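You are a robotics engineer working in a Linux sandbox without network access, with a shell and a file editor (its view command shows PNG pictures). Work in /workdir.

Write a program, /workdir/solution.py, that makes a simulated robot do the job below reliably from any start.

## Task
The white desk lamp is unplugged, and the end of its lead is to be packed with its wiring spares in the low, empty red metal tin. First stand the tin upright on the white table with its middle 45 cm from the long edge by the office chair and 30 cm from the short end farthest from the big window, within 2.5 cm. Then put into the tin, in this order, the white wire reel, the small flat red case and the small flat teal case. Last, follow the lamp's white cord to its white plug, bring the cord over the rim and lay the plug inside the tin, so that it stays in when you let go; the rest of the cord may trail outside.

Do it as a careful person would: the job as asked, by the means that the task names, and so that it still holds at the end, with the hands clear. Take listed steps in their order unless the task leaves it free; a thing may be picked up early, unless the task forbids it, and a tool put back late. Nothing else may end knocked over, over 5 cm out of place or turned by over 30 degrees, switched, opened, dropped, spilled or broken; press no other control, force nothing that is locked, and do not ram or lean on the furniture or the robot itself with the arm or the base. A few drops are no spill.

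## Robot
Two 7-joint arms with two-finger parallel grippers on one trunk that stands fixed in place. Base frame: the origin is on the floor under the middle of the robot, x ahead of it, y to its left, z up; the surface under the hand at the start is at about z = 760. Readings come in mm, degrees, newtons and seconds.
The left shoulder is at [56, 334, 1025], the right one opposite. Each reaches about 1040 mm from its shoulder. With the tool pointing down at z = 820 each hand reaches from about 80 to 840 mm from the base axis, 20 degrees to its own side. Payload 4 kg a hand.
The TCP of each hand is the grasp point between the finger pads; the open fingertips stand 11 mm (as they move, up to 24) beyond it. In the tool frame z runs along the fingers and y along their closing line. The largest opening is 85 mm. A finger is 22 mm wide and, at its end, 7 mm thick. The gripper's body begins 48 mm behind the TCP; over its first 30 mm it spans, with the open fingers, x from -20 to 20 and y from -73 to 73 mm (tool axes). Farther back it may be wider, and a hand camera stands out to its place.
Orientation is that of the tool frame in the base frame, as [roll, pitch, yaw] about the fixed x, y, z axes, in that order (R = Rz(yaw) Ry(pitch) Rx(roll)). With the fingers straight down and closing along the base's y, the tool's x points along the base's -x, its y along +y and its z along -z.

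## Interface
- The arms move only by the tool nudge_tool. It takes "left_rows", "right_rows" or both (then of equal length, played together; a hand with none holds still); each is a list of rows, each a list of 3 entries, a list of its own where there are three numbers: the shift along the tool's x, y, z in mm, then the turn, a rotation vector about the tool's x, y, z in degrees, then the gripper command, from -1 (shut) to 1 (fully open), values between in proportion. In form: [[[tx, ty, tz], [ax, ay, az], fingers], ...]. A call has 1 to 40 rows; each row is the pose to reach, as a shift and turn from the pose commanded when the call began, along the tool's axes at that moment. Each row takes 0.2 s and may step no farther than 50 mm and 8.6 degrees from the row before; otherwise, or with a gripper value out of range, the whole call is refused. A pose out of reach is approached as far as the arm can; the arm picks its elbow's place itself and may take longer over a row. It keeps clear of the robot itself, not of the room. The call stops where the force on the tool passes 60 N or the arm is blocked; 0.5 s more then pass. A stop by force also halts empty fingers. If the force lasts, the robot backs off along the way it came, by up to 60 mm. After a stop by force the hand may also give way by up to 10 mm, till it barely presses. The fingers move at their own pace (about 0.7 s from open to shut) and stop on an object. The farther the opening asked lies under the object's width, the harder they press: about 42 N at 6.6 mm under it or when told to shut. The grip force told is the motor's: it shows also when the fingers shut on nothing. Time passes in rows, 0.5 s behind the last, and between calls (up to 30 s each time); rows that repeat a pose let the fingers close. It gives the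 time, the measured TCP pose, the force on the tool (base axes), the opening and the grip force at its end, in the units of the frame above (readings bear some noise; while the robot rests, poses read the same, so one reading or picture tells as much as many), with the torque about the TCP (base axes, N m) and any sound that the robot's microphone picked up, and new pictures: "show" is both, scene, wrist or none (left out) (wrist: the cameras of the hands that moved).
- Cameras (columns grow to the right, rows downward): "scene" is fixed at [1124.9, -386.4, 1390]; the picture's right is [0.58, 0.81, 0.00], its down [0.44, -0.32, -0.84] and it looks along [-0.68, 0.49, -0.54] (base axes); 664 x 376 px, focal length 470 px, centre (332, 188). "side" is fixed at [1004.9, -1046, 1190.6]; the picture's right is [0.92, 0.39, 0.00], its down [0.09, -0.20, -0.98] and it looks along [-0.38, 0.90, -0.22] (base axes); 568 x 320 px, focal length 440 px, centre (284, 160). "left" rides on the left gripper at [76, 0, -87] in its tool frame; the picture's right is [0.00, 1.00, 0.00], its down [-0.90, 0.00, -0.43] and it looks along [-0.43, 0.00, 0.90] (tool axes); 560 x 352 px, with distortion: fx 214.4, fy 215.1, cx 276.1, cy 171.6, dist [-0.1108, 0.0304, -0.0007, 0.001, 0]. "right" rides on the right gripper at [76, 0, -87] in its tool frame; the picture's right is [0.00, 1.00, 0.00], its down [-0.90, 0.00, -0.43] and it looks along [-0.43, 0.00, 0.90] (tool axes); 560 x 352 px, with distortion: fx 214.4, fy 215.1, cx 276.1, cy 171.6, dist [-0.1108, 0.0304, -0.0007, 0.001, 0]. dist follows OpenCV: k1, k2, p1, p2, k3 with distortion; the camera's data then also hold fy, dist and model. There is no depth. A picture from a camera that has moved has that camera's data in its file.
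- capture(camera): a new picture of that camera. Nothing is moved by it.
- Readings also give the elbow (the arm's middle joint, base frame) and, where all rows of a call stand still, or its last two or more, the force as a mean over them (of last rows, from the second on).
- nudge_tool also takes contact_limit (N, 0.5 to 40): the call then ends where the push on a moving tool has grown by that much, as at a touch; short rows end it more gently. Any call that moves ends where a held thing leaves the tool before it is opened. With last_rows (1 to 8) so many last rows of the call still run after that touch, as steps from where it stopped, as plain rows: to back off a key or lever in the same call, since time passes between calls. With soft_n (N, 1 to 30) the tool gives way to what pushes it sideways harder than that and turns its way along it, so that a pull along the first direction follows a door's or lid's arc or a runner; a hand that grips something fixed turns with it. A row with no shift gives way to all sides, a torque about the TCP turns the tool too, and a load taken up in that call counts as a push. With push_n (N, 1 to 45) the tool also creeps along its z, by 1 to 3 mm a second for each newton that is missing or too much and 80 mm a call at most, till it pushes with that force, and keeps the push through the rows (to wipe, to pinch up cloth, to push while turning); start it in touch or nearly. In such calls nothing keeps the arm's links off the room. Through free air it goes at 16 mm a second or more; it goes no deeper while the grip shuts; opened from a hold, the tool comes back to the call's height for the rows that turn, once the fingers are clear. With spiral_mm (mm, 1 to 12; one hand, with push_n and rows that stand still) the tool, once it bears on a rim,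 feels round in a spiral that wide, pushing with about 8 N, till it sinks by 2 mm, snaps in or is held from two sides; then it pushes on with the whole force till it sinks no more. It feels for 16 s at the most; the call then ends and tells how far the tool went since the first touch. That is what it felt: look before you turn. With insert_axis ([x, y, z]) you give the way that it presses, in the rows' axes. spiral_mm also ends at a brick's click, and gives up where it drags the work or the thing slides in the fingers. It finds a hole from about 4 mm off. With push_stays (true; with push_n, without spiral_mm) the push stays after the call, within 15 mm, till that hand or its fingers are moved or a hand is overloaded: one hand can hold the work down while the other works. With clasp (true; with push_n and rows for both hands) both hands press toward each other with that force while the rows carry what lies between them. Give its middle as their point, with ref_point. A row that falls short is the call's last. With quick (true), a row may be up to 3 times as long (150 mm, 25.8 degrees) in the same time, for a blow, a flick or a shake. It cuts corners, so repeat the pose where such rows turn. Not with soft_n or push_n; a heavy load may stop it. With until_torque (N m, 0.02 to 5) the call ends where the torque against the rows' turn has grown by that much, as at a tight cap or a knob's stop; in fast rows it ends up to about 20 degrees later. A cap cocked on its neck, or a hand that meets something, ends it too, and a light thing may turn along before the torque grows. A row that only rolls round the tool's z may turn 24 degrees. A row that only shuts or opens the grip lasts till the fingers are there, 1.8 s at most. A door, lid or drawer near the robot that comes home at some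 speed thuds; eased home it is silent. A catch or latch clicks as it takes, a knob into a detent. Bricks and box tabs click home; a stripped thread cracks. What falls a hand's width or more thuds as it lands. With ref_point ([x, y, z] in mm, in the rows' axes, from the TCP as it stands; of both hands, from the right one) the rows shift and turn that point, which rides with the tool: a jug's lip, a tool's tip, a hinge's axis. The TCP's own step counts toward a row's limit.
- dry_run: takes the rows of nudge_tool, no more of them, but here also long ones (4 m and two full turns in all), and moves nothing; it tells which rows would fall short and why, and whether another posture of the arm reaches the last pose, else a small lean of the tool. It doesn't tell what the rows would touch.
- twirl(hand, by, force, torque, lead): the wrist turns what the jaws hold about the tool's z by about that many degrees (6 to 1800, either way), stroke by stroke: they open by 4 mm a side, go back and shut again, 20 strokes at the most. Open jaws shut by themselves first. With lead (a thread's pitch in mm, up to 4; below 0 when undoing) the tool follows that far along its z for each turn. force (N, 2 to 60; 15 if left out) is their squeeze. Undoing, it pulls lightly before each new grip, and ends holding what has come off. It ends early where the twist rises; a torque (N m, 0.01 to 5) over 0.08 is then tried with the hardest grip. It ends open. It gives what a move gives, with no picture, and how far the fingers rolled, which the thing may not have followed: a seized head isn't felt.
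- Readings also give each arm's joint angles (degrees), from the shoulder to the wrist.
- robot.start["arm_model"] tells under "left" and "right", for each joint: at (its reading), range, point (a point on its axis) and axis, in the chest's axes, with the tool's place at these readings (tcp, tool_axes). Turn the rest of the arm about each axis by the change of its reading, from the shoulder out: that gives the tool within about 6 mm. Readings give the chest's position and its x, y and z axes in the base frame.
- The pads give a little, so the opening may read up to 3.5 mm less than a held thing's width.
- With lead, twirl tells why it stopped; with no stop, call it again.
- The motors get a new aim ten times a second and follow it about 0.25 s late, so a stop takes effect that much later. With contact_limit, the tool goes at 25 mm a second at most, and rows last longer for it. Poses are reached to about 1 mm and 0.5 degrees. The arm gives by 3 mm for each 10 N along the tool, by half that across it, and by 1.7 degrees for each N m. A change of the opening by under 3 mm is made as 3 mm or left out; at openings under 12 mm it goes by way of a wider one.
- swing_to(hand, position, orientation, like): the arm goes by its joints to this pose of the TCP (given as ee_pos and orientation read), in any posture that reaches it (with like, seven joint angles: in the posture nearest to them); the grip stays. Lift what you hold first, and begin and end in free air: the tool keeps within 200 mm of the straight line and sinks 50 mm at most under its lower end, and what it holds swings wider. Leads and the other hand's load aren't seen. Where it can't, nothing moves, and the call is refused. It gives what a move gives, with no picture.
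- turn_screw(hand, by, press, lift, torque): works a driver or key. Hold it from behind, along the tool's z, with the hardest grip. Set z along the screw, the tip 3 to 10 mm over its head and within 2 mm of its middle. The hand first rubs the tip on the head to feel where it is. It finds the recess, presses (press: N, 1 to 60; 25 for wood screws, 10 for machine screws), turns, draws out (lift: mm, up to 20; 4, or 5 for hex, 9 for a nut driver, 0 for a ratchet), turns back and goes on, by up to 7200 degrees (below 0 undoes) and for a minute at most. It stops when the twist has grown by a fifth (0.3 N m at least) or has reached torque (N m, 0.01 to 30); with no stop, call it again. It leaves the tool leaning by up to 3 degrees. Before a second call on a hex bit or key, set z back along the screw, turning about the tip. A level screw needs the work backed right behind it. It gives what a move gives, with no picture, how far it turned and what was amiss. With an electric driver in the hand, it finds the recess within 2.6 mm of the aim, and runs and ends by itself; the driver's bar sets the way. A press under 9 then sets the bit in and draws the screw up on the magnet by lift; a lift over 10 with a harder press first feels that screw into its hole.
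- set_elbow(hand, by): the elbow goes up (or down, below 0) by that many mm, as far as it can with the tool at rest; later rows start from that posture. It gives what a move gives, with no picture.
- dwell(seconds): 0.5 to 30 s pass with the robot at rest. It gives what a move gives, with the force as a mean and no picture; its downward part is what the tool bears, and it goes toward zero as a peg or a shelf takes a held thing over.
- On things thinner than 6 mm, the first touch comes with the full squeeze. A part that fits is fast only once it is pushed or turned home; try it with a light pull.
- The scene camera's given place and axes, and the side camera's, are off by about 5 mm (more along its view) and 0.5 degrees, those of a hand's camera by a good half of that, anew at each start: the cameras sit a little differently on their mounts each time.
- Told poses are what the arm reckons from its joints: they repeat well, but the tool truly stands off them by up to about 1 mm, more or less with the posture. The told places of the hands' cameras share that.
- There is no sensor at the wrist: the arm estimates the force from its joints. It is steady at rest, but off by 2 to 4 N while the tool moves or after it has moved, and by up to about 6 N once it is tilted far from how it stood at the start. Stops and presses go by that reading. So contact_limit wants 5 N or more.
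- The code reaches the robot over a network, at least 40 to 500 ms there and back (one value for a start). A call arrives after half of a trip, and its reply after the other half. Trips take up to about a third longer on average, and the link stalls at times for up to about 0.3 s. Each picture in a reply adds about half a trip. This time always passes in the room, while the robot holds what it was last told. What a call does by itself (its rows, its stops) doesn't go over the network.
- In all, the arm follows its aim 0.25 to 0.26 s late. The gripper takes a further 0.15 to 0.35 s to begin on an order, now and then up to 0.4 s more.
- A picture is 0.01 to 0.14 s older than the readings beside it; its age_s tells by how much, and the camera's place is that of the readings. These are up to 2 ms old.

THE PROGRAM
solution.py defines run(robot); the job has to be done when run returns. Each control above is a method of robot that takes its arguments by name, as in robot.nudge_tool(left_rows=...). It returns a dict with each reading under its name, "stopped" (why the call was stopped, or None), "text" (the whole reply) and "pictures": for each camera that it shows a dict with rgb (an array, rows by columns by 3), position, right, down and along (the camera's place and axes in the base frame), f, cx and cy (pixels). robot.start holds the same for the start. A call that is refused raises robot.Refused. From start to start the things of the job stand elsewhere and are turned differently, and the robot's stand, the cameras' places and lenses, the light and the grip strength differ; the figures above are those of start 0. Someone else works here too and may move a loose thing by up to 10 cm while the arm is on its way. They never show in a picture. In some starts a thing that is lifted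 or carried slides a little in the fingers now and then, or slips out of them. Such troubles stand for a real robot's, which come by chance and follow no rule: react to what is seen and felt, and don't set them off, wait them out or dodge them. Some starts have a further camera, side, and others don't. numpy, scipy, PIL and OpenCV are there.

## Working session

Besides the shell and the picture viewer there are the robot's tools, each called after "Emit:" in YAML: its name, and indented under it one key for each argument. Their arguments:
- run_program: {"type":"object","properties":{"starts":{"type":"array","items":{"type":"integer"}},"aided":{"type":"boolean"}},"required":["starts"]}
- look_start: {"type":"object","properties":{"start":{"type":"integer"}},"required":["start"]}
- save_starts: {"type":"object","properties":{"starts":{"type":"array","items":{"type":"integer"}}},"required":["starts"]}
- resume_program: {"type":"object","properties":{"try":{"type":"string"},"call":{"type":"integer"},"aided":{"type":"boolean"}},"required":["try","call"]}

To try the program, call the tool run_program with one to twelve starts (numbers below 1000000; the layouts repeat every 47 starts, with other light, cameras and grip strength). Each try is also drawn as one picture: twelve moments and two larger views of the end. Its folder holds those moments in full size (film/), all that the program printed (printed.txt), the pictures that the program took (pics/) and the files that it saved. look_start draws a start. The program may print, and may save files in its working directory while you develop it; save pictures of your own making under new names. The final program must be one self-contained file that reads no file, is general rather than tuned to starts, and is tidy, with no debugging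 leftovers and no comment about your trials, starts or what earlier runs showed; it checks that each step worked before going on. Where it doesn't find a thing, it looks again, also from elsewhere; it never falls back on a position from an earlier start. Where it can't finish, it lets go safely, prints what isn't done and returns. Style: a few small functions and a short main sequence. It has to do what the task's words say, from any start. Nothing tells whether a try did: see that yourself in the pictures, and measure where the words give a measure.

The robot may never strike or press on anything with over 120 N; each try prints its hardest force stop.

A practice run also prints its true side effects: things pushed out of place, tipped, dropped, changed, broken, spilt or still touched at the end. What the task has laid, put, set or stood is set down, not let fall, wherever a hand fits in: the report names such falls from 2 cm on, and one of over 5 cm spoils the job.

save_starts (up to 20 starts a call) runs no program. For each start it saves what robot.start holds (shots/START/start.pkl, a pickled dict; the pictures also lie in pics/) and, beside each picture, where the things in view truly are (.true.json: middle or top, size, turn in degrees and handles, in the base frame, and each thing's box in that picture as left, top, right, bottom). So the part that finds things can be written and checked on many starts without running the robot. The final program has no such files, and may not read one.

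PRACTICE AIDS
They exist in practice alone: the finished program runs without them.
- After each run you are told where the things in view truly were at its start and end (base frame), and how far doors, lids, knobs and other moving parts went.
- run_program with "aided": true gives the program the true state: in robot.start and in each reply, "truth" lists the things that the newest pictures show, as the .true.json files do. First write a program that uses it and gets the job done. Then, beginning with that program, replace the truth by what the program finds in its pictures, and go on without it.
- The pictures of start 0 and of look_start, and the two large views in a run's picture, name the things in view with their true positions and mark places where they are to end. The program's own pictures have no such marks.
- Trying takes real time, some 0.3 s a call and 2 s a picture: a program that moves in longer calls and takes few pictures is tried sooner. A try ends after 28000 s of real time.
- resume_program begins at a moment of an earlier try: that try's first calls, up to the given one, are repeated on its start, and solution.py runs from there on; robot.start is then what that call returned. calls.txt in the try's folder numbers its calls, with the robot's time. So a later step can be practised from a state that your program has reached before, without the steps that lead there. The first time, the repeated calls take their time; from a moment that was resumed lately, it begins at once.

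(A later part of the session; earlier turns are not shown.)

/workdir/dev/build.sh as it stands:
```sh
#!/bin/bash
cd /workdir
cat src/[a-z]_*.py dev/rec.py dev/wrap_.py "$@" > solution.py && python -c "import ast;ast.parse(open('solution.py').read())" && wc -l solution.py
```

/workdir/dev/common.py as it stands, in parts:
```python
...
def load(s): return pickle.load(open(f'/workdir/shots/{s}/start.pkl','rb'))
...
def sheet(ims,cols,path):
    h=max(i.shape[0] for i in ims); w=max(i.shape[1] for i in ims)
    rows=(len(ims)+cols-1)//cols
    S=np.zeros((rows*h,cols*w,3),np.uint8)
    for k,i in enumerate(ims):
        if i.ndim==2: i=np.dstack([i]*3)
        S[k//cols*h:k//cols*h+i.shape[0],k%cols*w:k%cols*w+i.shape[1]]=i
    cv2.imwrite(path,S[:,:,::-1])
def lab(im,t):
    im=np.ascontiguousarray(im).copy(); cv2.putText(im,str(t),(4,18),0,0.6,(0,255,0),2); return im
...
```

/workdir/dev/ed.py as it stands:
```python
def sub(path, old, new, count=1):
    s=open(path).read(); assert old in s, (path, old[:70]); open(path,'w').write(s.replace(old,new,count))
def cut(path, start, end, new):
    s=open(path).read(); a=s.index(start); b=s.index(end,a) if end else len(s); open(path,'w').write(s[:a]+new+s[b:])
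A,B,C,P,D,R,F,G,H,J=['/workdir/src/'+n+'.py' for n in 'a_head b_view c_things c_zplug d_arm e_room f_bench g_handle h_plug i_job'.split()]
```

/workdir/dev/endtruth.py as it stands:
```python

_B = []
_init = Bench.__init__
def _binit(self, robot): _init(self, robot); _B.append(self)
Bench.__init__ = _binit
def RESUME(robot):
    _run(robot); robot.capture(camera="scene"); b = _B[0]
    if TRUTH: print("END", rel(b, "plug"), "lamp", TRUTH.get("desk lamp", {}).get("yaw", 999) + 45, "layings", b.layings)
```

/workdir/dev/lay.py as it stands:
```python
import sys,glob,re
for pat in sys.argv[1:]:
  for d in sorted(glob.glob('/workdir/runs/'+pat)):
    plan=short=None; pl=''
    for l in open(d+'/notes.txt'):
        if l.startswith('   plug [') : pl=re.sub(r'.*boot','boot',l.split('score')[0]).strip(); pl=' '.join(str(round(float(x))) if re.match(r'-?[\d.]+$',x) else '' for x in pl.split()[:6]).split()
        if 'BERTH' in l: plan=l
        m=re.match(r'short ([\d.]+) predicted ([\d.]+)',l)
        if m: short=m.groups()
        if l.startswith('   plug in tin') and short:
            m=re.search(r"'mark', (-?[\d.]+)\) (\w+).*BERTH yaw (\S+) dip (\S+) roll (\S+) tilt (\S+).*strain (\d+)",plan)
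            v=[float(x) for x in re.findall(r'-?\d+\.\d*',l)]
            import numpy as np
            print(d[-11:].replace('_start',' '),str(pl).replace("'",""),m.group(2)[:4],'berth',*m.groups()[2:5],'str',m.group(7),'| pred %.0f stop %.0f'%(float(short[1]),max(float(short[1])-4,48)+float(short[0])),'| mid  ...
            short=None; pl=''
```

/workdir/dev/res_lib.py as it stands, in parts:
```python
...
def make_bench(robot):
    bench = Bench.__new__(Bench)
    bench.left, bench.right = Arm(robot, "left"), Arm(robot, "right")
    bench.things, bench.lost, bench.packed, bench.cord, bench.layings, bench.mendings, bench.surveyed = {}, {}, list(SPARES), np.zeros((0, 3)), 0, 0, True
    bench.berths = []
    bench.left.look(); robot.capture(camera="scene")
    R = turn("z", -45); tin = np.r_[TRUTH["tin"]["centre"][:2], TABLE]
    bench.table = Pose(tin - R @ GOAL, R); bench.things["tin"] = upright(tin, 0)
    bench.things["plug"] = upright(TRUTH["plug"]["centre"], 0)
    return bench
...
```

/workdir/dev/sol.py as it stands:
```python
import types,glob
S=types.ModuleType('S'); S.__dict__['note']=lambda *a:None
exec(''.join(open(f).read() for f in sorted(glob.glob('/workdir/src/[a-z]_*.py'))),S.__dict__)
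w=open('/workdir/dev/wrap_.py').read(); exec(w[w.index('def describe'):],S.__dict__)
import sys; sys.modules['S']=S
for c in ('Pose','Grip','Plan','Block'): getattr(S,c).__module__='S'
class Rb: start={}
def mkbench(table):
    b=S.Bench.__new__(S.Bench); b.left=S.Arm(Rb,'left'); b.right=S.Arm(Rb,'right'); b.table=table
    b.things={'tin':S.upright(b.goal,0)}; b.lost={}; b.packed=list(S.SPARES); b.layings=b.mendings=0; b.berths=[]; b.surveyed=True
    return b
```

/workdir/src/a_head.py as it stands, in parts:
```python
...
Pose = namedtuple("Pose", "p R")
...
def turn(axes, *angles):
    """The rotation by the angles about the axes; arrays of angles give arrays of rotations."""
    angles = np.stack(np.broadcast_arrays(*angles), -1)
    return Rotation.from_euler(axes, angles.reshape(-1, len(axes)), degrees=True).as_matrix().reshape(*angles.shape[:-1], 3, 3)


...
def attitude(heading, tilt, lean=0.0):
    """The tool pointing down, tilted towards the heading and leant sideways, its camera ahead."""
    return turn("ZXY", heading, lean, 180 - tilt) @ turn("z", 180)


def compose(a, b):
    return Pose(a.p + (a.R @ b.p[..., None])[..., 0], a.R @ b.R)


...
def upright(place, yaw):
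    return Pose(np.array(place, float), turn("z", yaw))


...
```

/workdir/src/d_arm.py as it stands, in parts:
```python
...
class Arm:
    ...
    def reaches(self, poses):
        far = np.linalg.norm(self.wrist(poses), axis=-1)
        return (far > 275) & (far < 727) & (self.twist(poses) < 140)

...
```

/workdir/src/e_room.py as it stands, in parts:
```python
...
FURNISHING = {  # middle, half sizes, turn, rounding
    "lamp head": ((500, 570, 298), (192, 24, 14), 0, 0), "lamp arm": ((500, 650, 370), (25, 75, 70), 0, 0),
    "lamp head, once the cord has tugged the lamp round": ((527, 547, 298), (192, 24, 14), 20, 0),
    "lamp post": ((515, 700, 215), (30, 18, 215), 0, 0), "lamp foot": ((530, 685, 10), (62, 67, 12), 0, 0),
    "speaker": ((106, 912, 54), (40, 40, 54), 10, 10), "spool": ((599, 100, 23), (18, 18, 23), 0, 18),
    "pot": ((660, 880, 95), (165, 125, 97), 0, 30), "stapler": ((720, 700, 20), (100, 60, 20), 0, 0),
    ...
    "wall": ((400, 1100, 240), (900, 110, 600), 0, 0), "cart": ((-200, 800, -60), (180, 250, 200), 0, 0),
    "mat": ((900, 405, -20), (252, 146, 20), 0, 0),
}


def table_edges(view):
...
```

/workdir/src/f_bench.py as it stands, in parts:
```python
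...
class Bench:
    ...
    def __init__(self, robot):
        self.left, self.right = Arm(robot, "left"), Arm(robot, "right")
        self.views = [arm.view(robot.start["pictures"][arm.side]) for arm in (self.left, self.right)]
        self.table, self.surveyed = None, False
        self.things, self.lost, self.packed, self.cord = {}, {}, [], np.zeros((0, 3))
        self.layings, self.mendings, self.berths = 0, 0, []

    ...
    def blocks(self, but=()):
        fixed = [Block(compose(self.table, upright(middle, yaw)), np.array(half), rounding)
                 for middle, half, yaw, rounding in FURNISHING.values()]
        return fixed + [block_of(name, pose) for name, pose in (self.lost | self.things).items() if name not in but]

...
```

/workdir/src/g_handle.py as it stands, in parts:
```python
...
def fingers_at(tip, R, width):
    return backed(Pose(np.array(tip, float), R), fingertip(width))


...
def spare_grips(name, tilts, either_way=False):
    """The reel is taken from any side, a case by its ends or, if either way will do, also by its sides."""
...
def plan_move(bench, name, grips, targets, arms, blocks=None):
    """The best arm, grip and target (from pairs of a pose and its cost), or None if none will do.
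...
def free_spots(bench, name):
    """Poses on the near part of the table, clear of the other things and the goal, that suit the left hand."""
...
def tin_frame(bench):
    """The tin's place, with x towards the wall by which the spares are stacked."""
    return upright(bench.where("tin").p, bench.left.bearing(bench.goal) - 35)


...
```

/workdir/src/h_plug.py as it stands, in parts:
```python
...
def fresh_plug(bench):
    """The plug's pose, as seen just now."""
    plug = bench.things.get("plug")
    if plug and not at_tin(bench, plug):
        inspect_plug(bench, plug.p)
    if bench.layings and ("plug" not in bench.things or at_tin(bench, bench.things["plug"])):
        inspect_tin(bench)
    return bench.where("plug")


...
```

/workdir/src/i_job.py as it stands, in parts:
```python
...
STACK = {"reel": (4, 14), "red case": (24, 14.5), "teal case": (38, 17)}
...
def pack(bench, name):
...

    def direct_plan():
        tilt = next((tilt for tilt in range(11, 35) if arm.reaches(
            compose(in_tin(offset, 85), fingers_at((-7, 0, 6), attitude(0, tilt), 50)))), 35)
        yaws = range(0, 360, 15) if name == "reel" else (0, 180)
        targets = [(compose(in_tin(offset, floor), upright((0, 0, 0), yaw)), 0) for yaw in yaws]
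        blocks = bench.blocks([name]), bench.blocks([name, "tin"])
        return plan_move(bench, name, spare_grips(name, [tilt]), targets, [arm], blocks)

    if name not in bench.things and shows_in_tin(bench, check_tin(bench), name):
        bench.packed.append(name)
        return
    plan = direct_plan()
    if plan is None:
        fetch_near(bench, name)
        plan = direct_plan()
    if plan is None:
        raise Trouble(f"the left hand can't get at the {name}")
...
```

Emit:
run_program:
  starts: [141,143,145,146,147,148,149,150,152,153,154,156]
  aided: true

```text
start 141: the program ran to its end; ended at 359 s after 201 calls; force stops 0; side effects: none; picture: runs/034_start141/film.png
truly, at the start (base frame, mm): scrap tin middle [631.0, 145.0, 790.0], turned 52.0 degrees; art table top top [1082.0, -403.0, 760.0], turned -45.0 degrees; wire reel middle [684.0, 42.0, 770.0], turned -140.0 degrees; clip case middle [596.0, -146.0, 767.0], turned -53.0 degrees; washer case middle [544.0, -192.0, 767.0], turned 102.0 degrees; desk lamp plug middle [845.0, 105.0, 780.0], turned 176.0 degrees
truly, at the end (base frame, mm): scrap tin middle [746.0, 144.0, 790.0], turned 54.0 degrees; wire reel middle [754.0, 134.0, 774.0], turned 169.0 degrees; clip case middle [754.0, 134.0, 791.0], turned -140.0 degrees; washer case middle [515.0, 38.0, 767.0], turned 57.0 degrees; desk lamp plug middle [790.0, 354.0, 781.0], turned 134.0 degrees
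truly, parts that move: desk lamp head turns from 0 (shut) to 70 (open) degrees: -0 at the start, -0 to -0 on the way, -0 at the end; desk lamp switch slides from 0 (shut) to 16 (open) mm: 0 at the start, 0 to 0 on the way, 0 at the end; stapler arm turns from 0 (shut) to 9 (open) degrees: -0 at the start, -0 to -0 on the way, -0 at the end
Trouble in putting the teal case into the tin: the teal case left the fingers.
Trouble in putting the teal case into the tin: the left hand can't get at the teal case.
Trouble in putting the teal case into the tin: the left hand can't get at the teal case.
Trouble in putting the teal case into the tin: the left hand can't get at the teal case.
Trouble in putting the teal case into the tin: the left hand can't get at the teal case.
Trouble in putting the teal case into the tin: the left hand can't get at the teal case.
Trouble in putting the teal case into the tin: the left hand can't get at the teal case.
Trouble in putting the teal case into the tin: the left hand can't get at the teal case.
Not done: putting the teal case into the tin, and what follows it.
END plug [-133, 168, 21] t54 lamp 0.0 layings 0

start 143: the program ran to its end; ended at 250 s after 168 calls; force stops 0; side effects: none; picture: runs/034_start143/film.png
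truly, at the start (base frame, mm): scrap tin middle [583.0, 146.0, 790.0], turned 31.0 degrees; wire reel middle [469.0, 66.0, 770.0], turned -166.0 degrees; clip case middle [375.0, -50.0, 767.0], turned -121.0 degrees; washer case middle [674.0, -226.0, 767.0], turned -140.0 degrees; desk lamp plug middle [970.0, 456.0, 781.0], turned 50.0 degrees
truly, at the end (base frame, mm): scrap tin middle [746.0, 76.0, 790.0], turned 30.0 degrees; wire reel middle [753.0, 65.0, 774.0], turned 169.0 degrees; clip case middle [754.0, 65.0, 791.0], turned -145.0 degrees; washer case middle [514.0, -31.0, 767.0], turned -129.0 degrees; desk lamp plug middle [970.0, 456.0, 781.0], turned 50.0 degrees
truly, parts that move: desk lamp head turns from 0 (shut) to 70 (open) degrees: -0 at the start, -0 to -0 on the way, -0 at the end; desk lamp switch slides from 0 (shut) to 16 (open) mm: 0 at the start, 0 to 0 on the way, 0 at the end
Trouble in putting the teal case into the tin: the left hand can't get at the teal case.
Trouble in putting the teal case into the tin: the left hand can't get at the teal case.
Trouble in putting the teal case into the tin: the left hand can't get at the teal case.
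Trouble in putting the teal case into the tin: the left hand can't get at the teal case.
Trouble in putting the teal case into the tin: the left hand can't get at the teal case.
Trouble in putting the teal case into the tin: the left hand can't get at the teal case.
Trouble in putting the teal case into the tin: the left hand can't get at the teal case.
Trouble in putting the teal case into the tin: the left hand can't get at the teal case.
Not done: putting the teal case into the tin, and what follows it.
END plug [-187, 400, 21] t2 lamp 0.0 layings 0

start 145: the program ran to its end; ended at 328 s after 178 calls; force stops 0; side effects: none; picture: runs/034_start145/film.png
truly, at the start (base frame, mm): scrap tin middle [494.0, 42.0, 790.0], turned 76.0 degrees; art table top top [1082.0, -403.0, 760.0], turned -45.0 degrees; wire reel middle [330.0, -23.0, 770.0], turned 67.0 degrees; clip case middle [395.0, 121.0, 767.0], turned 49.0 degrees; washer case middle [612.0, -306.0, 767.0], turned 23.0 degrees; desk lamp plug middle [970.0, 527.0, 781.0], turned 53.0 degrees; thread spool middle [714.0, -318.0, 782.0], turned -45.0 degrees
truly, at the end (base frame, mm): scrap tin middle [748.0, 146.0, 790.0], turned 91.0 degrees; art table top top [1082.0, -403.0, 760.0], turned -45.0 degrees; wire reel middle [757.0, 136.0, 774.0], turned 73.0 degrees; clip case middle [757.0, 136.0, 791.0], turned 40.0 degrees; washer case middle [514.0, 40.0, 767.0], turned 57.0 degrees; desk lamp plug middle [970.0, 527.0, 781.0], turned 53.0 degrees
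truly, parts that move: desk lamp head turns from 0 (shut) to 70 (open) degrees: -0 at the start, -0 to -0 on the way, -0 at the end; desk lamp switch slides from 0 (shut) to 16 (open) mm: 0 at the start, 0 to 0 on the way, 0 at the end
Trouble in putting the teal case into the tin: the left hand can't get at the teal case.
Trouble in putting the teal case into the tin: the left hand can't get at the teal case.
Trouble in putting the teal case into the tin: the left hand can't get at the teal case.
Trouble in putting the teal case into the tin: the left hand can't get at the teal case.
Trouble in putting the teal case into the tin: the left hand can't get at the teal case.
Trouble in putting the teal case into the tin: the left hand can't get at the teal case.
Trouble in putting the teal case into the tin: the left hand can't get at the teal case.
Trouble in putting the teal case into the tin: the left hand can't get at the teal case.
Not done: putting the teal case into the tin, and what follows it.
END plug [-152, 414, 21] t2 lamp 0.0 layings 0

start 146: the program ran to its end; ended at 302 s after 153 calls; force stops 0; side effects: none; picture: runs/034_start146/film.png
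truly, at the start (base frame, mm): scrap tin middle [685.0, 129.0, 790.0], turned -138.0 degrees; art table top top [1153.0, -474.0, 760.0], turned -45.0 degrees; wire reel middle [585.0, -216.0, 770.0], turned 135.0 degrees; clip case middle [704.0, -100.0, 767.0], turned -28.0 degrees; washer case middle [835.0, -172.0, 767.0], turned 95.0 degrees; desk lamp plug middle [752.0, 320.0, 781.0], turned 106.0 degrees
truly, at the end (base frame, mm): scrap tin middle [815.0, 75.0, 790.0], turned -121.0 degrees; art table top top [1153.0, -474.0, 760.0], turned -45.0 degrees; wire reel middle [826.0, 67.0, 774.0], turned 143.0 degrees; clip case middle [826.0, 67.0, 791.0], turned -126.0 degrees; washer case middle [830.0, 68.0, 806.0], turned 62.0 degrees; desk lamp plug middle [798.0, 86.0, 806.0], turned 152.0 degrees
truly, parts that move: desk lamp head turns from 0 (shut) to 70 (open) degrees: -0 at the start, -0 to -0 on the way, -0 at the end; desk lamp switch slides from 0 (shut) to 16 (open) mm: 0 at the start, 0 to 0 on the way, 0 at the end
The tin stands at its place, packed.
END plug [-19, -7, 46] t13 lamp 0.0 layings 1

start 147: the program ran to its end; ended at 365 s after 208 calls; force stops 0; side effects: none; picture: runs/034_start147/film.png
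truly, at the start (base frame, mm): scrap tin middle [477.0, 62.0, 790.0], turned -155.0 degrees; art table top top [1117.0, -509.0, 760.0], turned -45.0 degrees; wire reel middle [709.0, -344.0, 770.0], turned 141.0 degrees; clip case middle [614.0, -120.0, 767.0], turned -62.0 degrees; washer case middle [832.0, -303.0, 767.0], turned -39.0 degrees; desk lamp plug middle [868.0, 121.0, 781.0], turned 124.0 degrees
truly, at the end (base frame, mm): scrap tin middle [790.0, 39.0, 790.0], turned -153.0 degrees; art table top top [1117.0, -509.0, 760.0], turned -45.0 degrees; wire reel middle [793.0, 26.0, 774.0], turned 38.0 degrees; clip case middle [794.0, 27.0, 791.0], turned -158.0 degrees; washer case middle [795.0, 24.0, 805.0], turned 21.0 degrees; desk lamp plug middle [787.0, 60.0, 815.0], turned 98.0 degrees
truly, parts that move: desk lamp head turns from 0 (shut) to 70 (open) degrees: -0 at the start, -0 to -0 on the way, -0 at the end; desk lamp switch slides from 0 (shut) to 16 (open) mm: 0 at the start, 0 to 0 on the way, 0 at the end; stapler arm turns from 0 (shut) to 9 (open) degrees: -0 at the start, -0 to -0 on the way, -0 at the end
Trouble in putting the reel into the tin: the reel isn't as it was last seen.
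The tin stands at its place, packed.
END plug [-19, 9, 55] t19 lamp 0.0 layings 1

start 148: the program ran to its end; ended at 251 s after 162 calls; force stops 0; side effects: none; picture: runs/034_start148/film.png
truly, at the start (base frame, mm): scrap tin middle [350.0, -46.0, 790.0], turned 5.0 degrees; wire reel middle [721.0, -114.0, 770.0], turned 37.0 degrees; clip case middle [612.0, -141.0, 767.0], turned -63.0 degrees; washer case middle [600.0, -33.0, 767.0], turned 80.0 degrees; desk lamp plug middle [925.0, 390.0, 781.0], turned -135.0 degrees
truly, at the end (base frame, mm): scrap tin middle [746.0, 74.0, 790.0], turned 49.0 degrees; wire reel middle [753.0, 64.0, 774.0], turned -64.0 degrees; clip case middle [429.0, -30.0, 767.0], turned 46.0 degrees; washer case middle [600.0, -33.0, 767.0], turned 80.0 degrees; desk lamp plug middle [925.0, 390.0, 781.0], turned -135.0 degrees
truly, parts that move: desk lamp head turns from 0 (shut) to 70 (open) degrees: -0 at the start, -0 to -0 on the way, -0 at the end; desk lamp switch slides from 0 (shut) to 16 (open) mm: 0 at the start, 0 to 0 on the way, 0 at the end
Trouble in putting the red case into the tin: the left hand can't get at the red case.
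Trouble in putting the red case into the tin: the left hand can't get at the red case.
Trouble in putting the red case into the tin: the left hand can't get at the red case.
Trouble in putting the red case into the tin: the left hand can't get at the red case.
Trouble in putting the red case into the tin: the left hand can't get at the red case.
Trouble in putting the red case into the tin: the left hand can't get at the red case.
Trouble in putting the red case into the tin: the left hand can't get at the red case.
Trouble in putting the red case into the tin: the left hand can't get at the red case.
Not done: putting the red case into the tin, and what follows it.
END plug [-160, 326, 21] t10 lamp 0.0 layings 0

start 149: the program ran to its end; ended at 387 s after 212 calls; force stops 0; side effects: none; picture: runs/034_start149/film.png
truly, at the start (base frame, mm): scrap tin middle [682.0, -24.0, 790.0], turned 41.0 degrees; art table top top [1153.0, -473.0, 760.0], turned -45.0 degrees; wire reel middle [813.0, -155.0, 770.0], turned 161.0 degrees; clip case middle [499.0, -45.0, 767.0], turned -122.0 degrees; washer case middle [815.0, -261.0, 767.0], turned -21.0 degrees; desk lamp plug middle [1040.0, 458.0, 781.0], turned 22.0 degrees
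truly, at the end (base frame, mm): scrap tin middle [810.0, 65.0, 790.0], turned 53.0 degrees; art table top top [1153.0, -473.0, 760.0], turned -45.0 degrees; wire reel middle [817.0, 54.0, 774.0], turned 64.0 degrees; clip case middle [817.0, 54.0, 791.0], turned -149.0 degrees; washer case middle [818.0, 51.0, 806.0], turned 28.0 degrees; desk lamp plug middle [814.0, 90.0, 813.0], turned 106.0 degrees
truly, parts that move: desk lamp head turns from 0 (shut) to 70 (open) degrees: -0 at the start, -0 to -0 on the way, -0 at the end; desk lamp switch slides from 0 (shut) to 16 (open) mm: 0 at the start, 0 to 0 on the way, 0 at the end; stapler arm turns from 0 (shut) to 9 (open) degrees: -0 at the start, -0 to -0 on the way, -0 at the end
Trouble in putting the reel into the tin: the reel isn't as it was last seen.
Trouble in putting the reel into the tin: the reel isn't as it was last seen.
Trouble in laying the plug into the tin: the grip on the plug is 0 mm wide.
The tin stands at its place, packed.
END plug [-18, 18, 53] t49 lamp 13.0 layings 1

start 150: the program ran to its end; ended at 327 s after 180 calls; force stops 0; side effects: none; picture: runs/034_start150/film.png
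truly, at the start (base frame, mm): scrap tin middle [535.0, -18.0, 790.0], turned 33.0 degrees; art table top top [1117.0, -438.0, 760.0], turned -45.0 degrees; wire reel middle [608.0, -302.0, 770.0], turned -90.0 degrees; clip case middle [673.0, 30.0, 767.0], turned -86.0 degrees; washer case middle [709.0, -153.0, 767.0], turned 84.0 degrees; desk lamp plug middle [1009.0, 492.0, 781.0], turned 102.0 degrees
truly, at the end (base frame, mm): scrap tin middle [789.0, 109.0, 790.0], turned 48.0 degrees; art table top top [1117.0, -438.0, 760.0], turned -45.0 degrees; wire reel middle [797.0, 97.0, 774.0], turned 178.0 degrees; clip case middle [797.0, 98.0, 791.0], turned -143.0 degrees; washer case middle [799.0, 96.0, 805.0], turned 38.0 degrees; desk lamp plug middle [783.0, 127.0, 814.0], turned 131.0 degrees
truly, parts that move: desk lamp head turns from 0 (shut) to 70 (open) degrees: -0 at the start, -0 to -0 on the way, -0 at the end; desk lamp switch slides from 0 (shut) to 16 (open) mm: 0 at the start, 0 to 0 on the way, 0 at the end
The tin stands at its place, packed.
END plug [-18, 6, 54] t1 lamp 0.0 layings 1

start 152: the program ran to its end; ended at 348 s after 207 calls; force stops 0; side effects: none; picture: runs/034_start152/film.png
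truly, at the start (base frame, mm): scrap tin middle [520.0, 31.0, 790.0], turned 158.0 degrees; art table top top [1082.0, -403.0, 760.0], turned -45.0 degrees; wire reel middle [328.0, -3.0, 770.0], turned 134.0 degrees; clip case middle [492.0, -164.0, 767.0], turned -59.0 degrees; washer case middle [777.0, -194.0, 767.0], turned 50.0 degrees; desk lamp plug middle [773.0, 272.0, 781.0], turned 72.0 degrees; thread spool middle [714.0, -318.0, 782.0], turned -45.0 degrees
truly, at the end (base frame, mm): scrap tin middle [750.0, 146.0, 790.0], turned 172.0 degrees; wire reel middle [758.0, 137.0, 774.0], turned 128.0 degrees; clip case middle [759.0, 136.0, 791.0], turned -140.0 degrees; washer case middle [515.0, 41.0, 767.0], turned 57.0 degrees; desk lamp plug middle [776.0, 356.0, 781.0], turned 58.0 degrees
truly, parts that move: desk lamp head turns from 0 (shut) to 70 (open) degrees: -0 at the start, -0 to -0 on the way, -0 at the end; desk lamp switch slides from 0 (shut) to 16 (open) mm: 0 at the start, 0 to 0 on the way, 0 at the end
Trouble in putting the teal case into the tin: the left hand can't get at the teal case.
Trouble in putting the teal case into the tin: the left hand can't get at the teal case.
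Trouble in putting the teal case into the tin: the left hand can't get at the teal case.
Trouble in putting the teal case into the tin: the left hand can't get at the teal case.
Trouble in putting the teal case into the tin: the left hand can't get at the teal case.
Trouble in putting the teal case into the tin: the left hand can't get at the teal case.
Trouble in putting the teal case into the tin: the left hand can't get at the teal case.
Trouble in putting the teal case into the tin: the left hand can't get at the teal case.
Not done: putting the teal case into the tin, and what follows it.
END plug [-145, 154, 21] t13 lamp 0.0 layings 0

start 153: the program ran to its end; ended at 371 s after 167 calls; force stops 0; side effects: none; picture: runs/034_start153/film.png
truly, at the start (base frame, mm): scrap tin middle [721.0, -78.0, 790.0], turned -24.0 degrees; art table top top [1117.0, -509.0, 760.0], turned -45.0 degrees; wire reel middle [529.0, -188.0, 770.0], turned -110.0 degrees; clip case middle [508.0, -48.0, 767.0], turned -7.0 degrees; washer case middle [828.0, -231.0, 767.0], turned -126.0 degrees; desk lamp plug middle [1004.0, 420.0, 781.0], turned -98.0 degrees
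truly, at the end (base frame, mm): scrap tin middle [787.0, 39.0, 790.0], turned -9.0 degrees; art table top top [1117.0, -509.0, 760.0], turned -45.0 degrees; wire reel middle [796.0, 28.0, 774.0], turned -127.0 degrees; clip case middle [795.0, 29.0, 791.0], turned 33.0 degrees; washer case middle [796.0, 26.0, 805.0], turned -144.0 degrees; desk lamp plug middle [772.0, 54.0, 809.0], turned -53.0 degrees
truly, parts that move: desk lamp head turns from 0 (shut) to 70 (open) degrees: -0 at the start, -0 to -0 on the way, -0 at the end; desk lamp switch slides from 0 (shut) to 16 (open) mm: 0 at the start, 0 to 0 on the way, 0 at the end; stapler arm turns from 0 (shut) to 9 (open) degrees: -0 at the start, -0 to -0 on the way, -0 at the end
The tin stands at its place, packed.
END plug [-21, -4, 49] t27 lamp 18.0 layings 1

start 154: the program ran to its end; ended at 345 s after 186 calls; force stops 0; side effects: none; picture: runs/034_start154/film.png
truly, at the start (base frame, mm): scrap tin middle [755.0, 47.0, 790.0], turned -89.0 degrees; art table top top [1117.0, -438.0, 760.0], turned -45.0 degrees; wire reel middle [534.0, -231.0, 770.0], turned -60.0 degrees; clip case middle [530.0, -2.0, 767.0], turned 169.0 degrees; washer case middle [805.0, -213.0, 767.0], turned 57.0 degrees; desk lamp plug middle [1004.0, 492.0, 781.0], turned -111.0 degrees
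truly, at the end (base frame, mm): scrap tin middle [785.0, 114.0, 790.0], turned -91.0 degrees; art table top top [1117.0, -438.0, 760.0], turned -45.0 degrees; wire reel middle [793.0, 103.0, 774.0], turned -74.0 degrees; clip case middle [793.0, 103.0, 791.0], turned -143.0 degrees; washer case middle [795.0, 101.0, 805.0], turned 38.0 degrees; desk lamp plug middle [767.0, 127.0, 813.0], turned -51.0 degrees
truly, parts that move: desk lamp head turns from 0 (shut) to 70 (open) degrees: -0 at the start, -0 to -0 on the way, -0 at the end; desk lamp switch slides from 0 (shut) to 16 (open) mm: 0 at the start, 0 to 0 on the way, 0 at the end
Trouble in putting the reel into the tin: the reel isn't as it was last seen.
The tin stands at its place, packed.
END plug [-21, -6, 53] t42 lamp 14.0 layings 1

start 156: the program ran to its end; ended at 367 s after 184 calls; force stops 0; side effects: none; picture: runs/034_start156/film.png
truly, at the start (base frame, mm): scrap tin middle [654.0, -32.0, 790.0], turned -155.0 degrees; art table top top [1117.0, -509.0, 760.0], turned -45.0 degrees; wire reel middle [417.0, -124.0, 770.0], turned -131.0 degrees; clip case middle [462.0, -54.0, 767.0], turned -80.0 degrees; washer case middle [845.0, -402.0, 767.0], turned 93.0 degrees; desk lamp plug middle [815.0, 159.0, 780.0], turned -37.0 degrees; thread spool middle [750.0, -424.0, 782.0], turned -45.0 degrees
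truly, at the end (base frame, mm): scrap tin middle [787.0, 38.0, 790.0], turned -141.0 degrees; art table top top [1117.0, -509.0, 760.0], turned -45.0 degrees; wire reel middle [796.0, 26.0, 774.0], turned -118.0 degrees; clip case middle [794.0, 27.0, 791.0], turned -148.0 degrees; washer case middle [797.0, 25.0, 805.0], turned 38.0 degrees; desk lamp plug middle [773.0, 50.0, 810.0], turned 48.0 degrees
truly, parts that move: desk lamp head turns from 0 (shut) to 70 (open) degrees: -0 at the start, -0 to -0 on the way, -0 at the end; desk lamp switch slides from 0 (shut) to 16 (open) mm: 0 at the start, 0 to 0 on the way, 0 at the end
The tin stands at its place, packed.
END plug [-18, -5, 50] t15 lamp 0.0 layings 1
```

```bash
cd /workdir/dev; python - <<'E'
from ed import *
sub(R,'''    "lamp head, once the cord has tugged the lamp round": ((527, 547, 298), (192, 24, 14), 20, 0),
''','')
sub(R,'''    "mat": ((900, 405, -20), (252, 146, 20), 0, 0),
}
''','''    "mat": ((900, 405, -20), (252, 146, 20), 0, 0),
}
TURNED_HEAD = ((527, 547, 298), (192, 24, 14), 20, 0)  # where the lamp's head goes if the cord tugs its foot round
''')
sub(F,"for middle, half, yaw, rounding in FURNISHING.values()]","for middle, half, yaw, rounding in [*FURNISHING.values()] + [TURNED_HEAD] * self.tugged]")
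sub(F,"self.table, self.surveyed = None, False","self.table, self.surveyed, self.tugged = None, False, False")
sub(H,'''    plug = bench.things.get("plug")
    if plug and not''','''    plug, bench.tugged = bench.things.get("plug"), True
    if plug and not''')
sub(H,'''"""The plug's pose, as seen just now."""''','''"""The plug's pose, as seen just before it is handled."""''')
cut(J,"    def direct_plan():","    if name not in bench.things and shows_in_tin",'''    def direct_plan():
        yaws = range(0, 360, 15) if name == "reel" else (0, 180)
        targets = [(compose(in_tin(offset, floor), upright((0, 0, 0), yaw)), 0) for yaw in yaws]
        blocks = bench.blocks([name]), bench.blocks([name, "tin"])
        tilts = [tilt for tilt in range(11, 35) if arm.reaches(
            compose(in_tin(offset, 85), fingers_at((-7, 0, 6), attitude(0, tilt), 50)))]
        plans = (plan_move(bench, name, spare_grips(name, [tilt]), targets, [arm], blocks) for tilt in tilts[:13:4] or [35])
        return next(filter(None, plans), None)

''')
sub('sol.py',"b.berths=[]","b.berths=[]; b.tugged=True")
sub('res_lib.py',"bench.berths = []","bench.berths = []; bench.tugged = True")
E
./build.sh dev/endtruth.py; cat > t53.py <<'E'
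from sol import *
import numpy as np
for corner in [(749,70),(784,106),(820,141),(784,177),(749,141),(820,70),(784,35)]:
    R=S.turn('z',-45); goal=np.r_[corner,760.]; out=[]
    for tug in (False,True):
      for name in S.SPARES:
        b=mkbench(S.Pose(goal-R@S.GOAL,R)); b.tugged=tug; arm=b.left
        b.things[name]=S.free_spots(b,name)[10][0]; floor,offset=S.STACK[name]
        in_tin=lambda x,h:S.compose(S.tin_frame(b),S.upright((x,0,h),0))
        yaws = range(0, 360, 15) if name == "reel" else (0, 180)
        targets = [(S.compose(in_tin(offset, floor), S.upright((0, 0, 0), yaw)), 0) for yaw in yaws]
        blocks = b.blocks([name]), b.blocks([name, "tin"])
        tilts = [t for t in range(11, 35) if arm.reaches(S.compose(in_tin(offset, 85), S.fingers_at((-7, 0, 6), S.attitude(0, t), 50)))]
        out.append(next((t for t in tilts[:13:4] or [35] if S.plan_move(b,name,S.spare_grips(name,[t]),targets,[arm],blocks)),None))
    print(corner,out)
E
python t53.py
```

```text
1478 solution.py
(749, 70) [11, 11, 11, 11, 15, 15]
(784, 106) [12, 13, 13, 12, 13, 13]
(820, 141) [18, 18, 18, 18, 18, 18]
(784, 177) [11, 11, 11, 11, 11, 15]
(749, 141) [11, 11, 11, 11, 11, 15]
(820, 70) [22, 22, 23, 22, 22, 23]
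(784, 35) [18, 18, 18, 18, 18, 18]
```

Emit:
run_program:
  starts: [141,143,145,148,152,157,158,159]
  aided: true

```text
start 141: the program ran to its end; ended at 334 s after 166 calls; force stops 0; side effects: none; picture: runs/035_start141/film.png
truly, at the start (base frame, mm): scrap tin middle [631.0, 145.0, 790.0], turned 52.0 degrees; art table top top [1082.0, -403.0, 760.0], turned -45.0 degrees; wire reel middle [684.0, 42.0, 770.0], turned -140.0 degrees; clip case middle [596.0, -146.0, 767.0], turned -53.0 degrees; washer case middle [544.0, -192.0, 767.0], turned 102.0 degrees; desk lamp plug middle [845.0, 105.0, 780.0], turned 176.0 degrees
truly, at the end (base frame, mm): scrap tin middle [749.0, 149.0, 790.0], turned 50.0 degrees; art table top top [1082.0, -403.0, 760.0], turned -45.0 degrees; wire reel middle [757.0, 138.0, 774.0], turned -173.0 degrees; clip case middle [756.0, 139.0, 791.0], turned -141.0 degrees; washer case middle [755.0, 137.0, 805.0], turned 39.0 degrees; desk lamp plug middle [738.0, 167.0, 814.0], turned 133.0 degrees
truly, parts that move: desk lamp head turns from 0 (shut) to 70 (open) degrees: -0 at the start, -0 to -0 on the way, -0 at the end; desk lamp switch slides from 0 (shut) to 16 (open) mm: 0 at the start, 0 to 0 on the way, 0 at the end; stapler arm turns from 0 (shut) to 9 (open) degrees: -0 at the start, -0 to -0 on the way, -0 at the end
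The tin stands at its place, packed.
END plug [-21, 3, 54] t4 lamp 0.0 layings 1

start 143: the program ran to its end; ended at 274 s after 161 calls; force stops 0; side effects: none; picture: runs/035_start143/film.png
truly, at the start (base frame, mm): scrap tin middle [583.0, 146.0, 790.0], turned 31.0 degrees; wire reel middle [469.0, 66.0, 770.0], turned -166.0 degrees; clip case middle [375.0, -50.0, 767.0], turned -121.0 degrees; washer case middle [674.0, -226.0, 767.0], turned -140.0 degrees; desk lamp plug middle [970.0, 456.0, 781.0], turned 50.0 degrees
truly, at the end (base frame, mm): scrap tin middle [757.0, 83.0, 790.0], turned 19.0 degrees; art table top top [1082.0, -474.0, 760.0], turned -45.0 degrees; wire reel middle [763.0, 72.0, 774.0], turned 159.0 degrees; clip case middle [762.0, 70.0, 791.0], turned -158.0 degrees; washer case middle [761.0, 67.0, 805.0], turned -163.0 degrees; desk lamp plug middle [752.0, 103.0, 805.0], turned 107.0 degrees
truly, parts that move: desk lamp head turns from 0 (shut) to 70 (open) degrees: -0 at the start, -0 to -0 on the way, -0 at the end; desk lamp switch slides from 0 (shut) to 16 (open) mm: 0 at the start, 0 to 0 on the way, 0 at the end
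The tin stands at its place, packed.
END plug [-19, 7, 45] t13 lamp 0.0 layings 1

start 145: the program ran to its end; ended at 345 s after 173 calls; force stops 0; side effects: none; picture: runs/035_start145/film.png
truly, at the start (base frame, mm): scrap tin middle [494.0, 42.0, 790.0], turned 76.0 degrees; art table top top [1082.0, -403.0, 760.0], turned -45.0 degrees; wire reel middle [330.0, -23.0, 770.0], turned 67.0 degrees; clip case middle [395.0, 121.0, 767.0], turned 49.0 degrees; washer case middle [612.0, -306.0, 767.0], turned 23.0 degrees; desk lamp plug middle [970.0, 527.0, 781.0], turned 53.0 degrees; thread spool middle [714.0, -318.0, 782.0], turned -45.0 degrees
truly, at the end (base frame, mm): scrap tin middle [756.0, 145.0, 790.0], turned 93.0 degrees; art table top top [1082.0, -403.0, 760.0], turned -45.0 degrees; wire reel middle [765.0, 134.0, 774.0], turned 71.0 degrees; clip case middle [765.0, 135.0, 791.0], turned 38.0 degrees; washer case middle [766.0, 132.0, 805.0], turned 39.0 degrees; desk lamp plug middle [750.0, 165.0, 812.0], turned 112.0 degrees
truly, parts that move: desk lamp head turns from 0 (shut) to 70 (open) degrees: -0 at the start, -0 to -0 on the way, -0 at the end; desk lamp switch slides from 0 (shut) to 16 (open) mm: 0 at the start, 0 to 0 on the way, 0 at the end
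Trouble in standing the tin at its place: the tin isn't as it was last seen.
The tin stands at its place, packed.
END plug [-19, 8, 52] t7 lamp 0.0 layings 1

start 148: the program ran to its end; ended at 232 s after 136 calls; force stops 0; side effects: none; picture: runs/035_start148/film.png
truly, at the start (base frame, mm): scrap tin middle [350.0, -46.0, 790.0], turned 5.0 degrees; wire reel middle [721.0, -114.0, 770.0], turned 37.0 degrees; clip case middle [612.0, -141.0, 767.0], turned -63.0 degrees; washer case middle [600.0, -33.0, 767.0], turned 80.0 degrees; desk lamp plug middle [925.0, 390.0, 781.0], turned -135.0 degrees
truly, at the end (base frame, mm): scrap tin middle [749.0, 74.0, 790.0], turned 54.0 degrees; art table top top [1082.0, -473.0, 760.0], turned -45.0 degrees; wire reel middle [757.0, 62.0, 774.0], turned 13.0 degrees; clip case middle [757.0, 65.0, 791.0], turned -145.0 degrees; washer case middle [758.0, 60.0, 805.0], turned 31.0 degrees; desk lamp plug middle [732.0, 88.0, 811.0], turned -57.0 degrees
truly, parts that move: desk lamp head turns from 0 (shut) to 70 (open) degrees: -0 at the start, -0 to -0 on the way, -0 at the end; desk lamp switch slides from 0 (shut) to 16 (open) mm: 0 at the start, 0 to 0 on the way, 0 at the end
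The tin stands at its place, packed.
END plug [-21, -6, 51] t36 lamp 28.0 layings 1

start 152: the program ran to its end; ended at 439 s after 241 calls; force stops 0; side effects: none; picture: runs/035_start152/film.png
truly, at the start (base frame, mm): scrap tin middle [520.0, 31.0, 790.0], turned 158.0 degrees; art table top top [1082.0, -403.0, 760.0], turned -45.0 degrees; wire reel middle [328.0, -3.0, 770.0], turned 134.0 degrees; clip case middle [492.0, -164.0, 767.0], turned -59.0 degrees; washer case middle [777.0, -194.0, 767.0], turned 50.0 degrees; desk lamp plug middle [773.0, 272.0, 781.0], turned 72.0 degrees; thread spool middle [714.0, -318.0, 782.0], turned -45.0 degrees
truly, at the end (base frame, mm): scrap tin middle [747.0, 149.0, 790.0], turned 172.0 degrees; art table top top [1082.0, -403.0, 760.0], turned -45.0 degrees; wire reel middle [755.0, 140.0, 774.0], turned 128.0 degrees; clip case middle [756.0, 139.0, 791.0], turned -137.0 degrees; washer case middle [755.0, 137.0, 805.0], turned 43.0 degrees; desk lamp plug middle [738.0, 166.0, 812.0], turned 102.0 degrees
truly, parts that move: desk lamp head turns from 0 (shut) to 70 (open) degrees: -0 at the start, -0 to -0 on the way, -0 at the end; desk lamp switch slides from 0 (shut) to 16 (open) mm: 0 at the start, 0 to 0 on the way, 0 at the end
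Trouble in standing the tin at its place: the tin isn't as it was last seen.
Trouble in standing the tin at its place: the tin isn't as it was last seen.
Trouble in laying the plug into the tin: the plug doesn't lie down in the tin.
The tin stands at its place, packed.
END plug [-19, 4, 52] t9 lamp 0.0 layings 2

start 157: the program ran to its end; ended at 313 s after 185 calls; force stops 0; side effects: none; picture: runs/035_start157/film.png
truly, at the start (base frame, mm): scrap tin middle [645.0, 204.0, 790.0], turned 176.0 degrees; art table top top [1082.0, -403.0, 760.0], turned -45.0 degrees; wire reel middle [663.0, 43.0, 770.0], turned 177.0 degrees; clip case middle [481.0, 134.0, 767.0], turned 97.0 degrees; washer case middle [419.0, -117.0, 767.0], turned -62.0 degrees; desk lamp plug middle [694.0, 316.0, 781.0], turned 52.0 degrees
truly, at the end (base frame, mm): scrap tin middle [746.0, 141.0, 790.0], turned 175.0 degrees; art table top top [1082.0, -403.0, 760.0], turned -45.0 degrees; wire reel middle [755.0, 130.0, 774.0], turned 150.0 degrees; clip case middle [754.0, 130.0, 791.0], turned 39.0 degrees; washer case middle [755.0, 128.0, 805.0], turned -140.0 degrees; desk lamp plug middle [735.0, 157.0, 812.0], turned 106.0 degrees
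truly, parts that move: desk lamp head turns from 0 (shut) to 70 (open) degrees: -0 at the start, -0 to -0 on the way, -0 at the end; desk lamp switch slides from 0 (shut) to 16 (open) mm: 0 at the start, 0 to 0 on the way, 0 at the end
Trouble in putting the teal case into the tin: the teal case isn't as it was last seen.
Trouble in putting the teal case into the tin: the teal case left the fingers.
Trouble in laying the plug into the tin: the plug left the fingers.
The tin stands at its place, packed.
END plug [-19, 2, 52] t7 lamp 0.0 layings 1

start 158: the program ran to its end; ended at 319 s after 180 calls; force stops 0; side effects: none; picture: runs/035_start158/film.png
truly, at the start (base frame, mm): scrap tin middle [862.0, 196.0, 790.0], turned -60.0 degrees; art table top top [1153.0, -403.0, 760.0], turned -45.0 degrees; wire reel middle [470.0, -80.0, 770.0], turned -121.0 degrees; clip case middle [578.0, -194.0, 767.0], turned -145.0 degrees; washer case middle [798.0, -188.0, 767.0], turned -7.0 degrees; desk lamp plug middle [748.0, 302.0, 780.0], turned 153.0 degrees
truly, at the end (base frame, mm): scrap tin middle [818.0, 146.0, 790.0], turned -52.0 degrees; art table top top [1153.0, -403.0, 760.0], turned -45.0 degrees; wire reel middle [830.0, 139.0, 774.0], turned -102.0 degrees; clip case middle [829.0, 140.0, 791.0], turned -121.0 degrees; washer case middle [831.0, 139.0, 805.0], turned 59.0 degrees; desk lamp plug middle [797.0, 146.0, 814.0], turned -172.0 degrees
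truly, parts that move: desk lamp head turns from 0 (shut) to 70 (open) degrees: -0 at the start, -0 to -0 on the way, -0 at the end; desk lamp switch slides from 0 (shut) to 16 (open) mm: 0 at the start, 0 to 0 on the way, 0 at the end
The tin stands at its place, packed.
END plug [-14, -16, 54] t0 lamp 0.0 layings 1

start 159: the program ran to its end; ended at 296 s after 171 calls; force stops 0; side effects: none; picture: runs/035_start159/film.png
truly, at the start (base frame, mm): scrap tin middle [725.0, 11.0, 790.0], turned 130.0 degrees; wire reel middle [610.0, -260.0, 770.0], turned 3.0 degrees; clip case middle [513.0, -81.0, 767.0], turned 56.0 degrees; washer case middle [701.0, -226.0, 767.0], turned 94.0 degrees; desk lamp plug middle [1006.0, 491.0, 781.0], turned 65.0 degrees
truly, at the end (base frame, mm): scrap tin middle [794.0, 114.0, 790.0], turned 130.0 degrees; art table top top [1117.0, -438.0, 760.0], turned -45.0 degrees; wire reel middle [802.0, 104.0, 774.0], turned -5.0 degrees; clip case middle [801.0, 103.0, 791.0], turned 35.0 degrees; washer case middle [803.0, 101.0, 805.0], turned 35.0 degrees; desk lamp plug middle [788.0, 134.0, 813.0], turned 115.0 degrees
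truly, parts that move: desk lamp head turns from 0 (shut) to 70 (open) degrees: -0 at the start, -0 to -0 on the way, -0 at the end; desk lamp switch slides from 0 (shut) to 16 (open) mm: 0 at the start, 0 to 0 on the way, 0 at the end
Trouble in standing the tin at its place: the tin isn't as it was last seen.
The tin stands at its place, packed.
END plug [-19, 8, 53] t5 lamp 0.0 layings 1
```

```bash
cd /workdir; python dev/lay.py '034*' '035*' | cut -c1-150; for r in 034_start149 034_start153 034_start154 035_start148; do echo $r; grep -E '^   plug \[|plan.*strain' runs/$r/notes.txt | cut -c1-170 | sed 's/score.*//; s/tip.*gap//'; done; cd dev; python - <<'E'
from common import *
ims=[]
for r in ('034_start149','034_start153','034_start154','035_start148'):
    L=pickle.load(open(f'/workdir/runs/{r}/log.pkl','rb'))
    for o in (L[0][2],L[-1][2]):
        ims.append(lab(cv2.resize(o['pictures']['scene']['rgb'][100:376,280:664],(576,414)),r))
sheet(ims,4,'/workdir/tmp/a.png')
E
```

```text
34 146 [60, -1, 0] side berth 90 15 0 str 19 | pred 52 stop 62 | mid -21,-8,50 yaw 114 dip 12 up 1.0 sc 199
34 147 [44, 6, 1] side berth 90 15 0 str 10 | pred 52 stop 68 | mid -20,7,58 yaw 66 dip -6 up 0.9 sc 208
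34 149 [45, 46, 5] slee berth 75 45 15 str 13 | pred 54 stop 62 | mid -19,17,55 yaw 74 dip 44 up 0.7 sc 167
34 150 [98, -9, 0] side berth 90 15 0 str 53 | pred 52 stop 70 | mid -20,4,58 yaw 90 dip 0 up 1.0 sc 201
34 153 [-96, 47, 4] side berth -90 45 0 str 53 | pred 54 stop 63 | mid -22,-5,52 yaw -90 dip 24 up 0.9 sc 173
34 154 [-112, 43, 10] side berth -90 45 0 str 35 | pred 54 stop 62 | mid -21,-6,54 yaw -90 dip 44 up 0.8 sc 187
34 156 [-99, -7, 0] side berth 0 15 0 str 59 | pred 59 stop 68 | mid -20,-6,53 yaw 18 dip 12 up 1.0 sc 214
35 141 [68, -13, -49] side berth 90 15 0 str 60 | pred 52 stop 74 | mid -23,1,59 yaw 90 dip 0 up 1.0 sc 192
35 143 [40, 7, 0] side berth 90 15 0 str 8 | pred 52 stop 58 | mid -21,6,48 yaw 72 dip 12 up 1.0 sc 187
35 145 [50, 7, 0] side berth 90 15 0 str 8 | pred 52 stop 66 | mid -19,7,54 yaw 72 dip 6 up 1.0 sc 202
35 148 [180, -6, -6] side berth -90 30 0 str 40 | pred 52 stop 67 | mid -23,-7,52 yaw -97 dip 37 up 0.8 sc 147
35 152 [12, -7, 0] side berth -0 15 0 str 54 | pred 59 stop 63 | mid -28,-7,62 yaw 32 dip -6 up 1.0 sc 205
35 152  side berth 75 15 0 str 47 | pred 59 stop 69 | mid -20,3,55 yaw 61 dip 6 up 1.0 sc 212
35 157 [0, -25, 8] side berth 75 15 0 str 61 | pred 59 stop 68 | mid -22,2,57 yaw 66 dip 6 up 1.0 sc 199
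35 158 [108, -21, 7] side berth 90 15 0 str 56 | pred 52 stop 68 | mid -17,-18,57 yaw 143 dip 6 up 1.0 sc 194
35 159 [54, 7, 0] side berth 90 15 0 str 15 | pred 52 stop 71 | mid -22,7,58 yaw 79 dip 6 up 1.0 sc 208
034_start149
   plug [183.7 881.1  31.3] boot -23.9 pitch -0.0 roll -0.2 up 1.0 
   plan ('left', 48, 20.6, [282.0, 449.0, 64.0], 'mark', -66.7) end askew 0  1 BERTH yaw -15 dip 0 roll -45 tilt 15 lean 0 twist 40
   plan ('left', 48, 17.7, [167.0, 640.0, 31.0], 'mark', -85.0) end askew 0  1 strain 7
   plug [184.2 665.   29. ] boot 41.0 pitch 32.8 roll -24.5 up 0.7 
   plan ('left', 60, 7.6, [282.0, 449.0, 62.0], 'mark', -17.7) side askew 11  30 BERTH yaw 75 dip 15 roll 0 tilt 15 lean 0 twist 40 s
   plug [213.1 669.3  23.3] boot 44.9 pitch 45.8 roll 4.8 up 0.7 
   plan ('left', 30, 19.3, [282.0, 449.0, 59.0], 'mark', -9.5) sleeve askew 0  30 BERTH yaw 75 dip 45 roll 15 tilt 33 lean 4 twist 38 
034_start153
   plug [186.6 874.8  33.2] boot 216.6 pitch -2.2 roll -3.6 up 1.0 
   plan ('left', 30, 26.7, [280.0, 457.0, 59.0], 'mark', -54.2) sleeve askew 0  -2 BERTH yaw -90 dip 30 roll 0 tilt 18 lean -0 twi
   plan ('left', 54, 20.2, [172.0, 642.0, 32.0], 'mark', -79.4) side askew 0  -1 strain 6
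   plug [176.2 682.   24.7] boot -95.6 pitch 47.2 roll 3.9 up 0.7 
   plan ('left', 60, 7.9, [280.0, 457.0, 59.0], 'mark', -22.2) side askew 0  30 BERTH yaw -90 dip 45 roll 0 tilt 27 lean 0 twist 54 st
034_start154
   plug [184.3 872.3  36. ] boot 206.6 pitch 5.3 roll -7.8 up 1.0 
   plan ('left', 30, 31.8, [279.0, 453.0, 62.0], 'mark', -64.8) sleeve askew 0  -0 BERTH yaw -90 dip 30 roll 15 tilt 18 lean -4 t
   plan ('left', 30, 31.8, [180.0, 620.0, 32.0], 'mark', -94.3) sleeve askew 0  -0 strain 2
   plug [175.6 661.7  25. ] boot -111.6 pitch 43.2 roll 9.6 up 0.7 
   plan ('left', 60, 11.8, [279.0, 453.0, 59.0], 'mark', -20.9) side askew 0  30 BERTH yaw -90 dip 45 roll 0 tilt 15 lean 0 twist 54 
035_start148
   plug [200.4 797.2  32.5] boot 179.9 pitch -6.1 roll -6.4 up 1.0 
   plan ('left', 60, 14.0, [281.0, 454.0, 59.0], 'mark', -26.3) side askew 0  14 BERTH yaw -90 dip 30 roll 0 tilt 6 lean 0 twist 55
```

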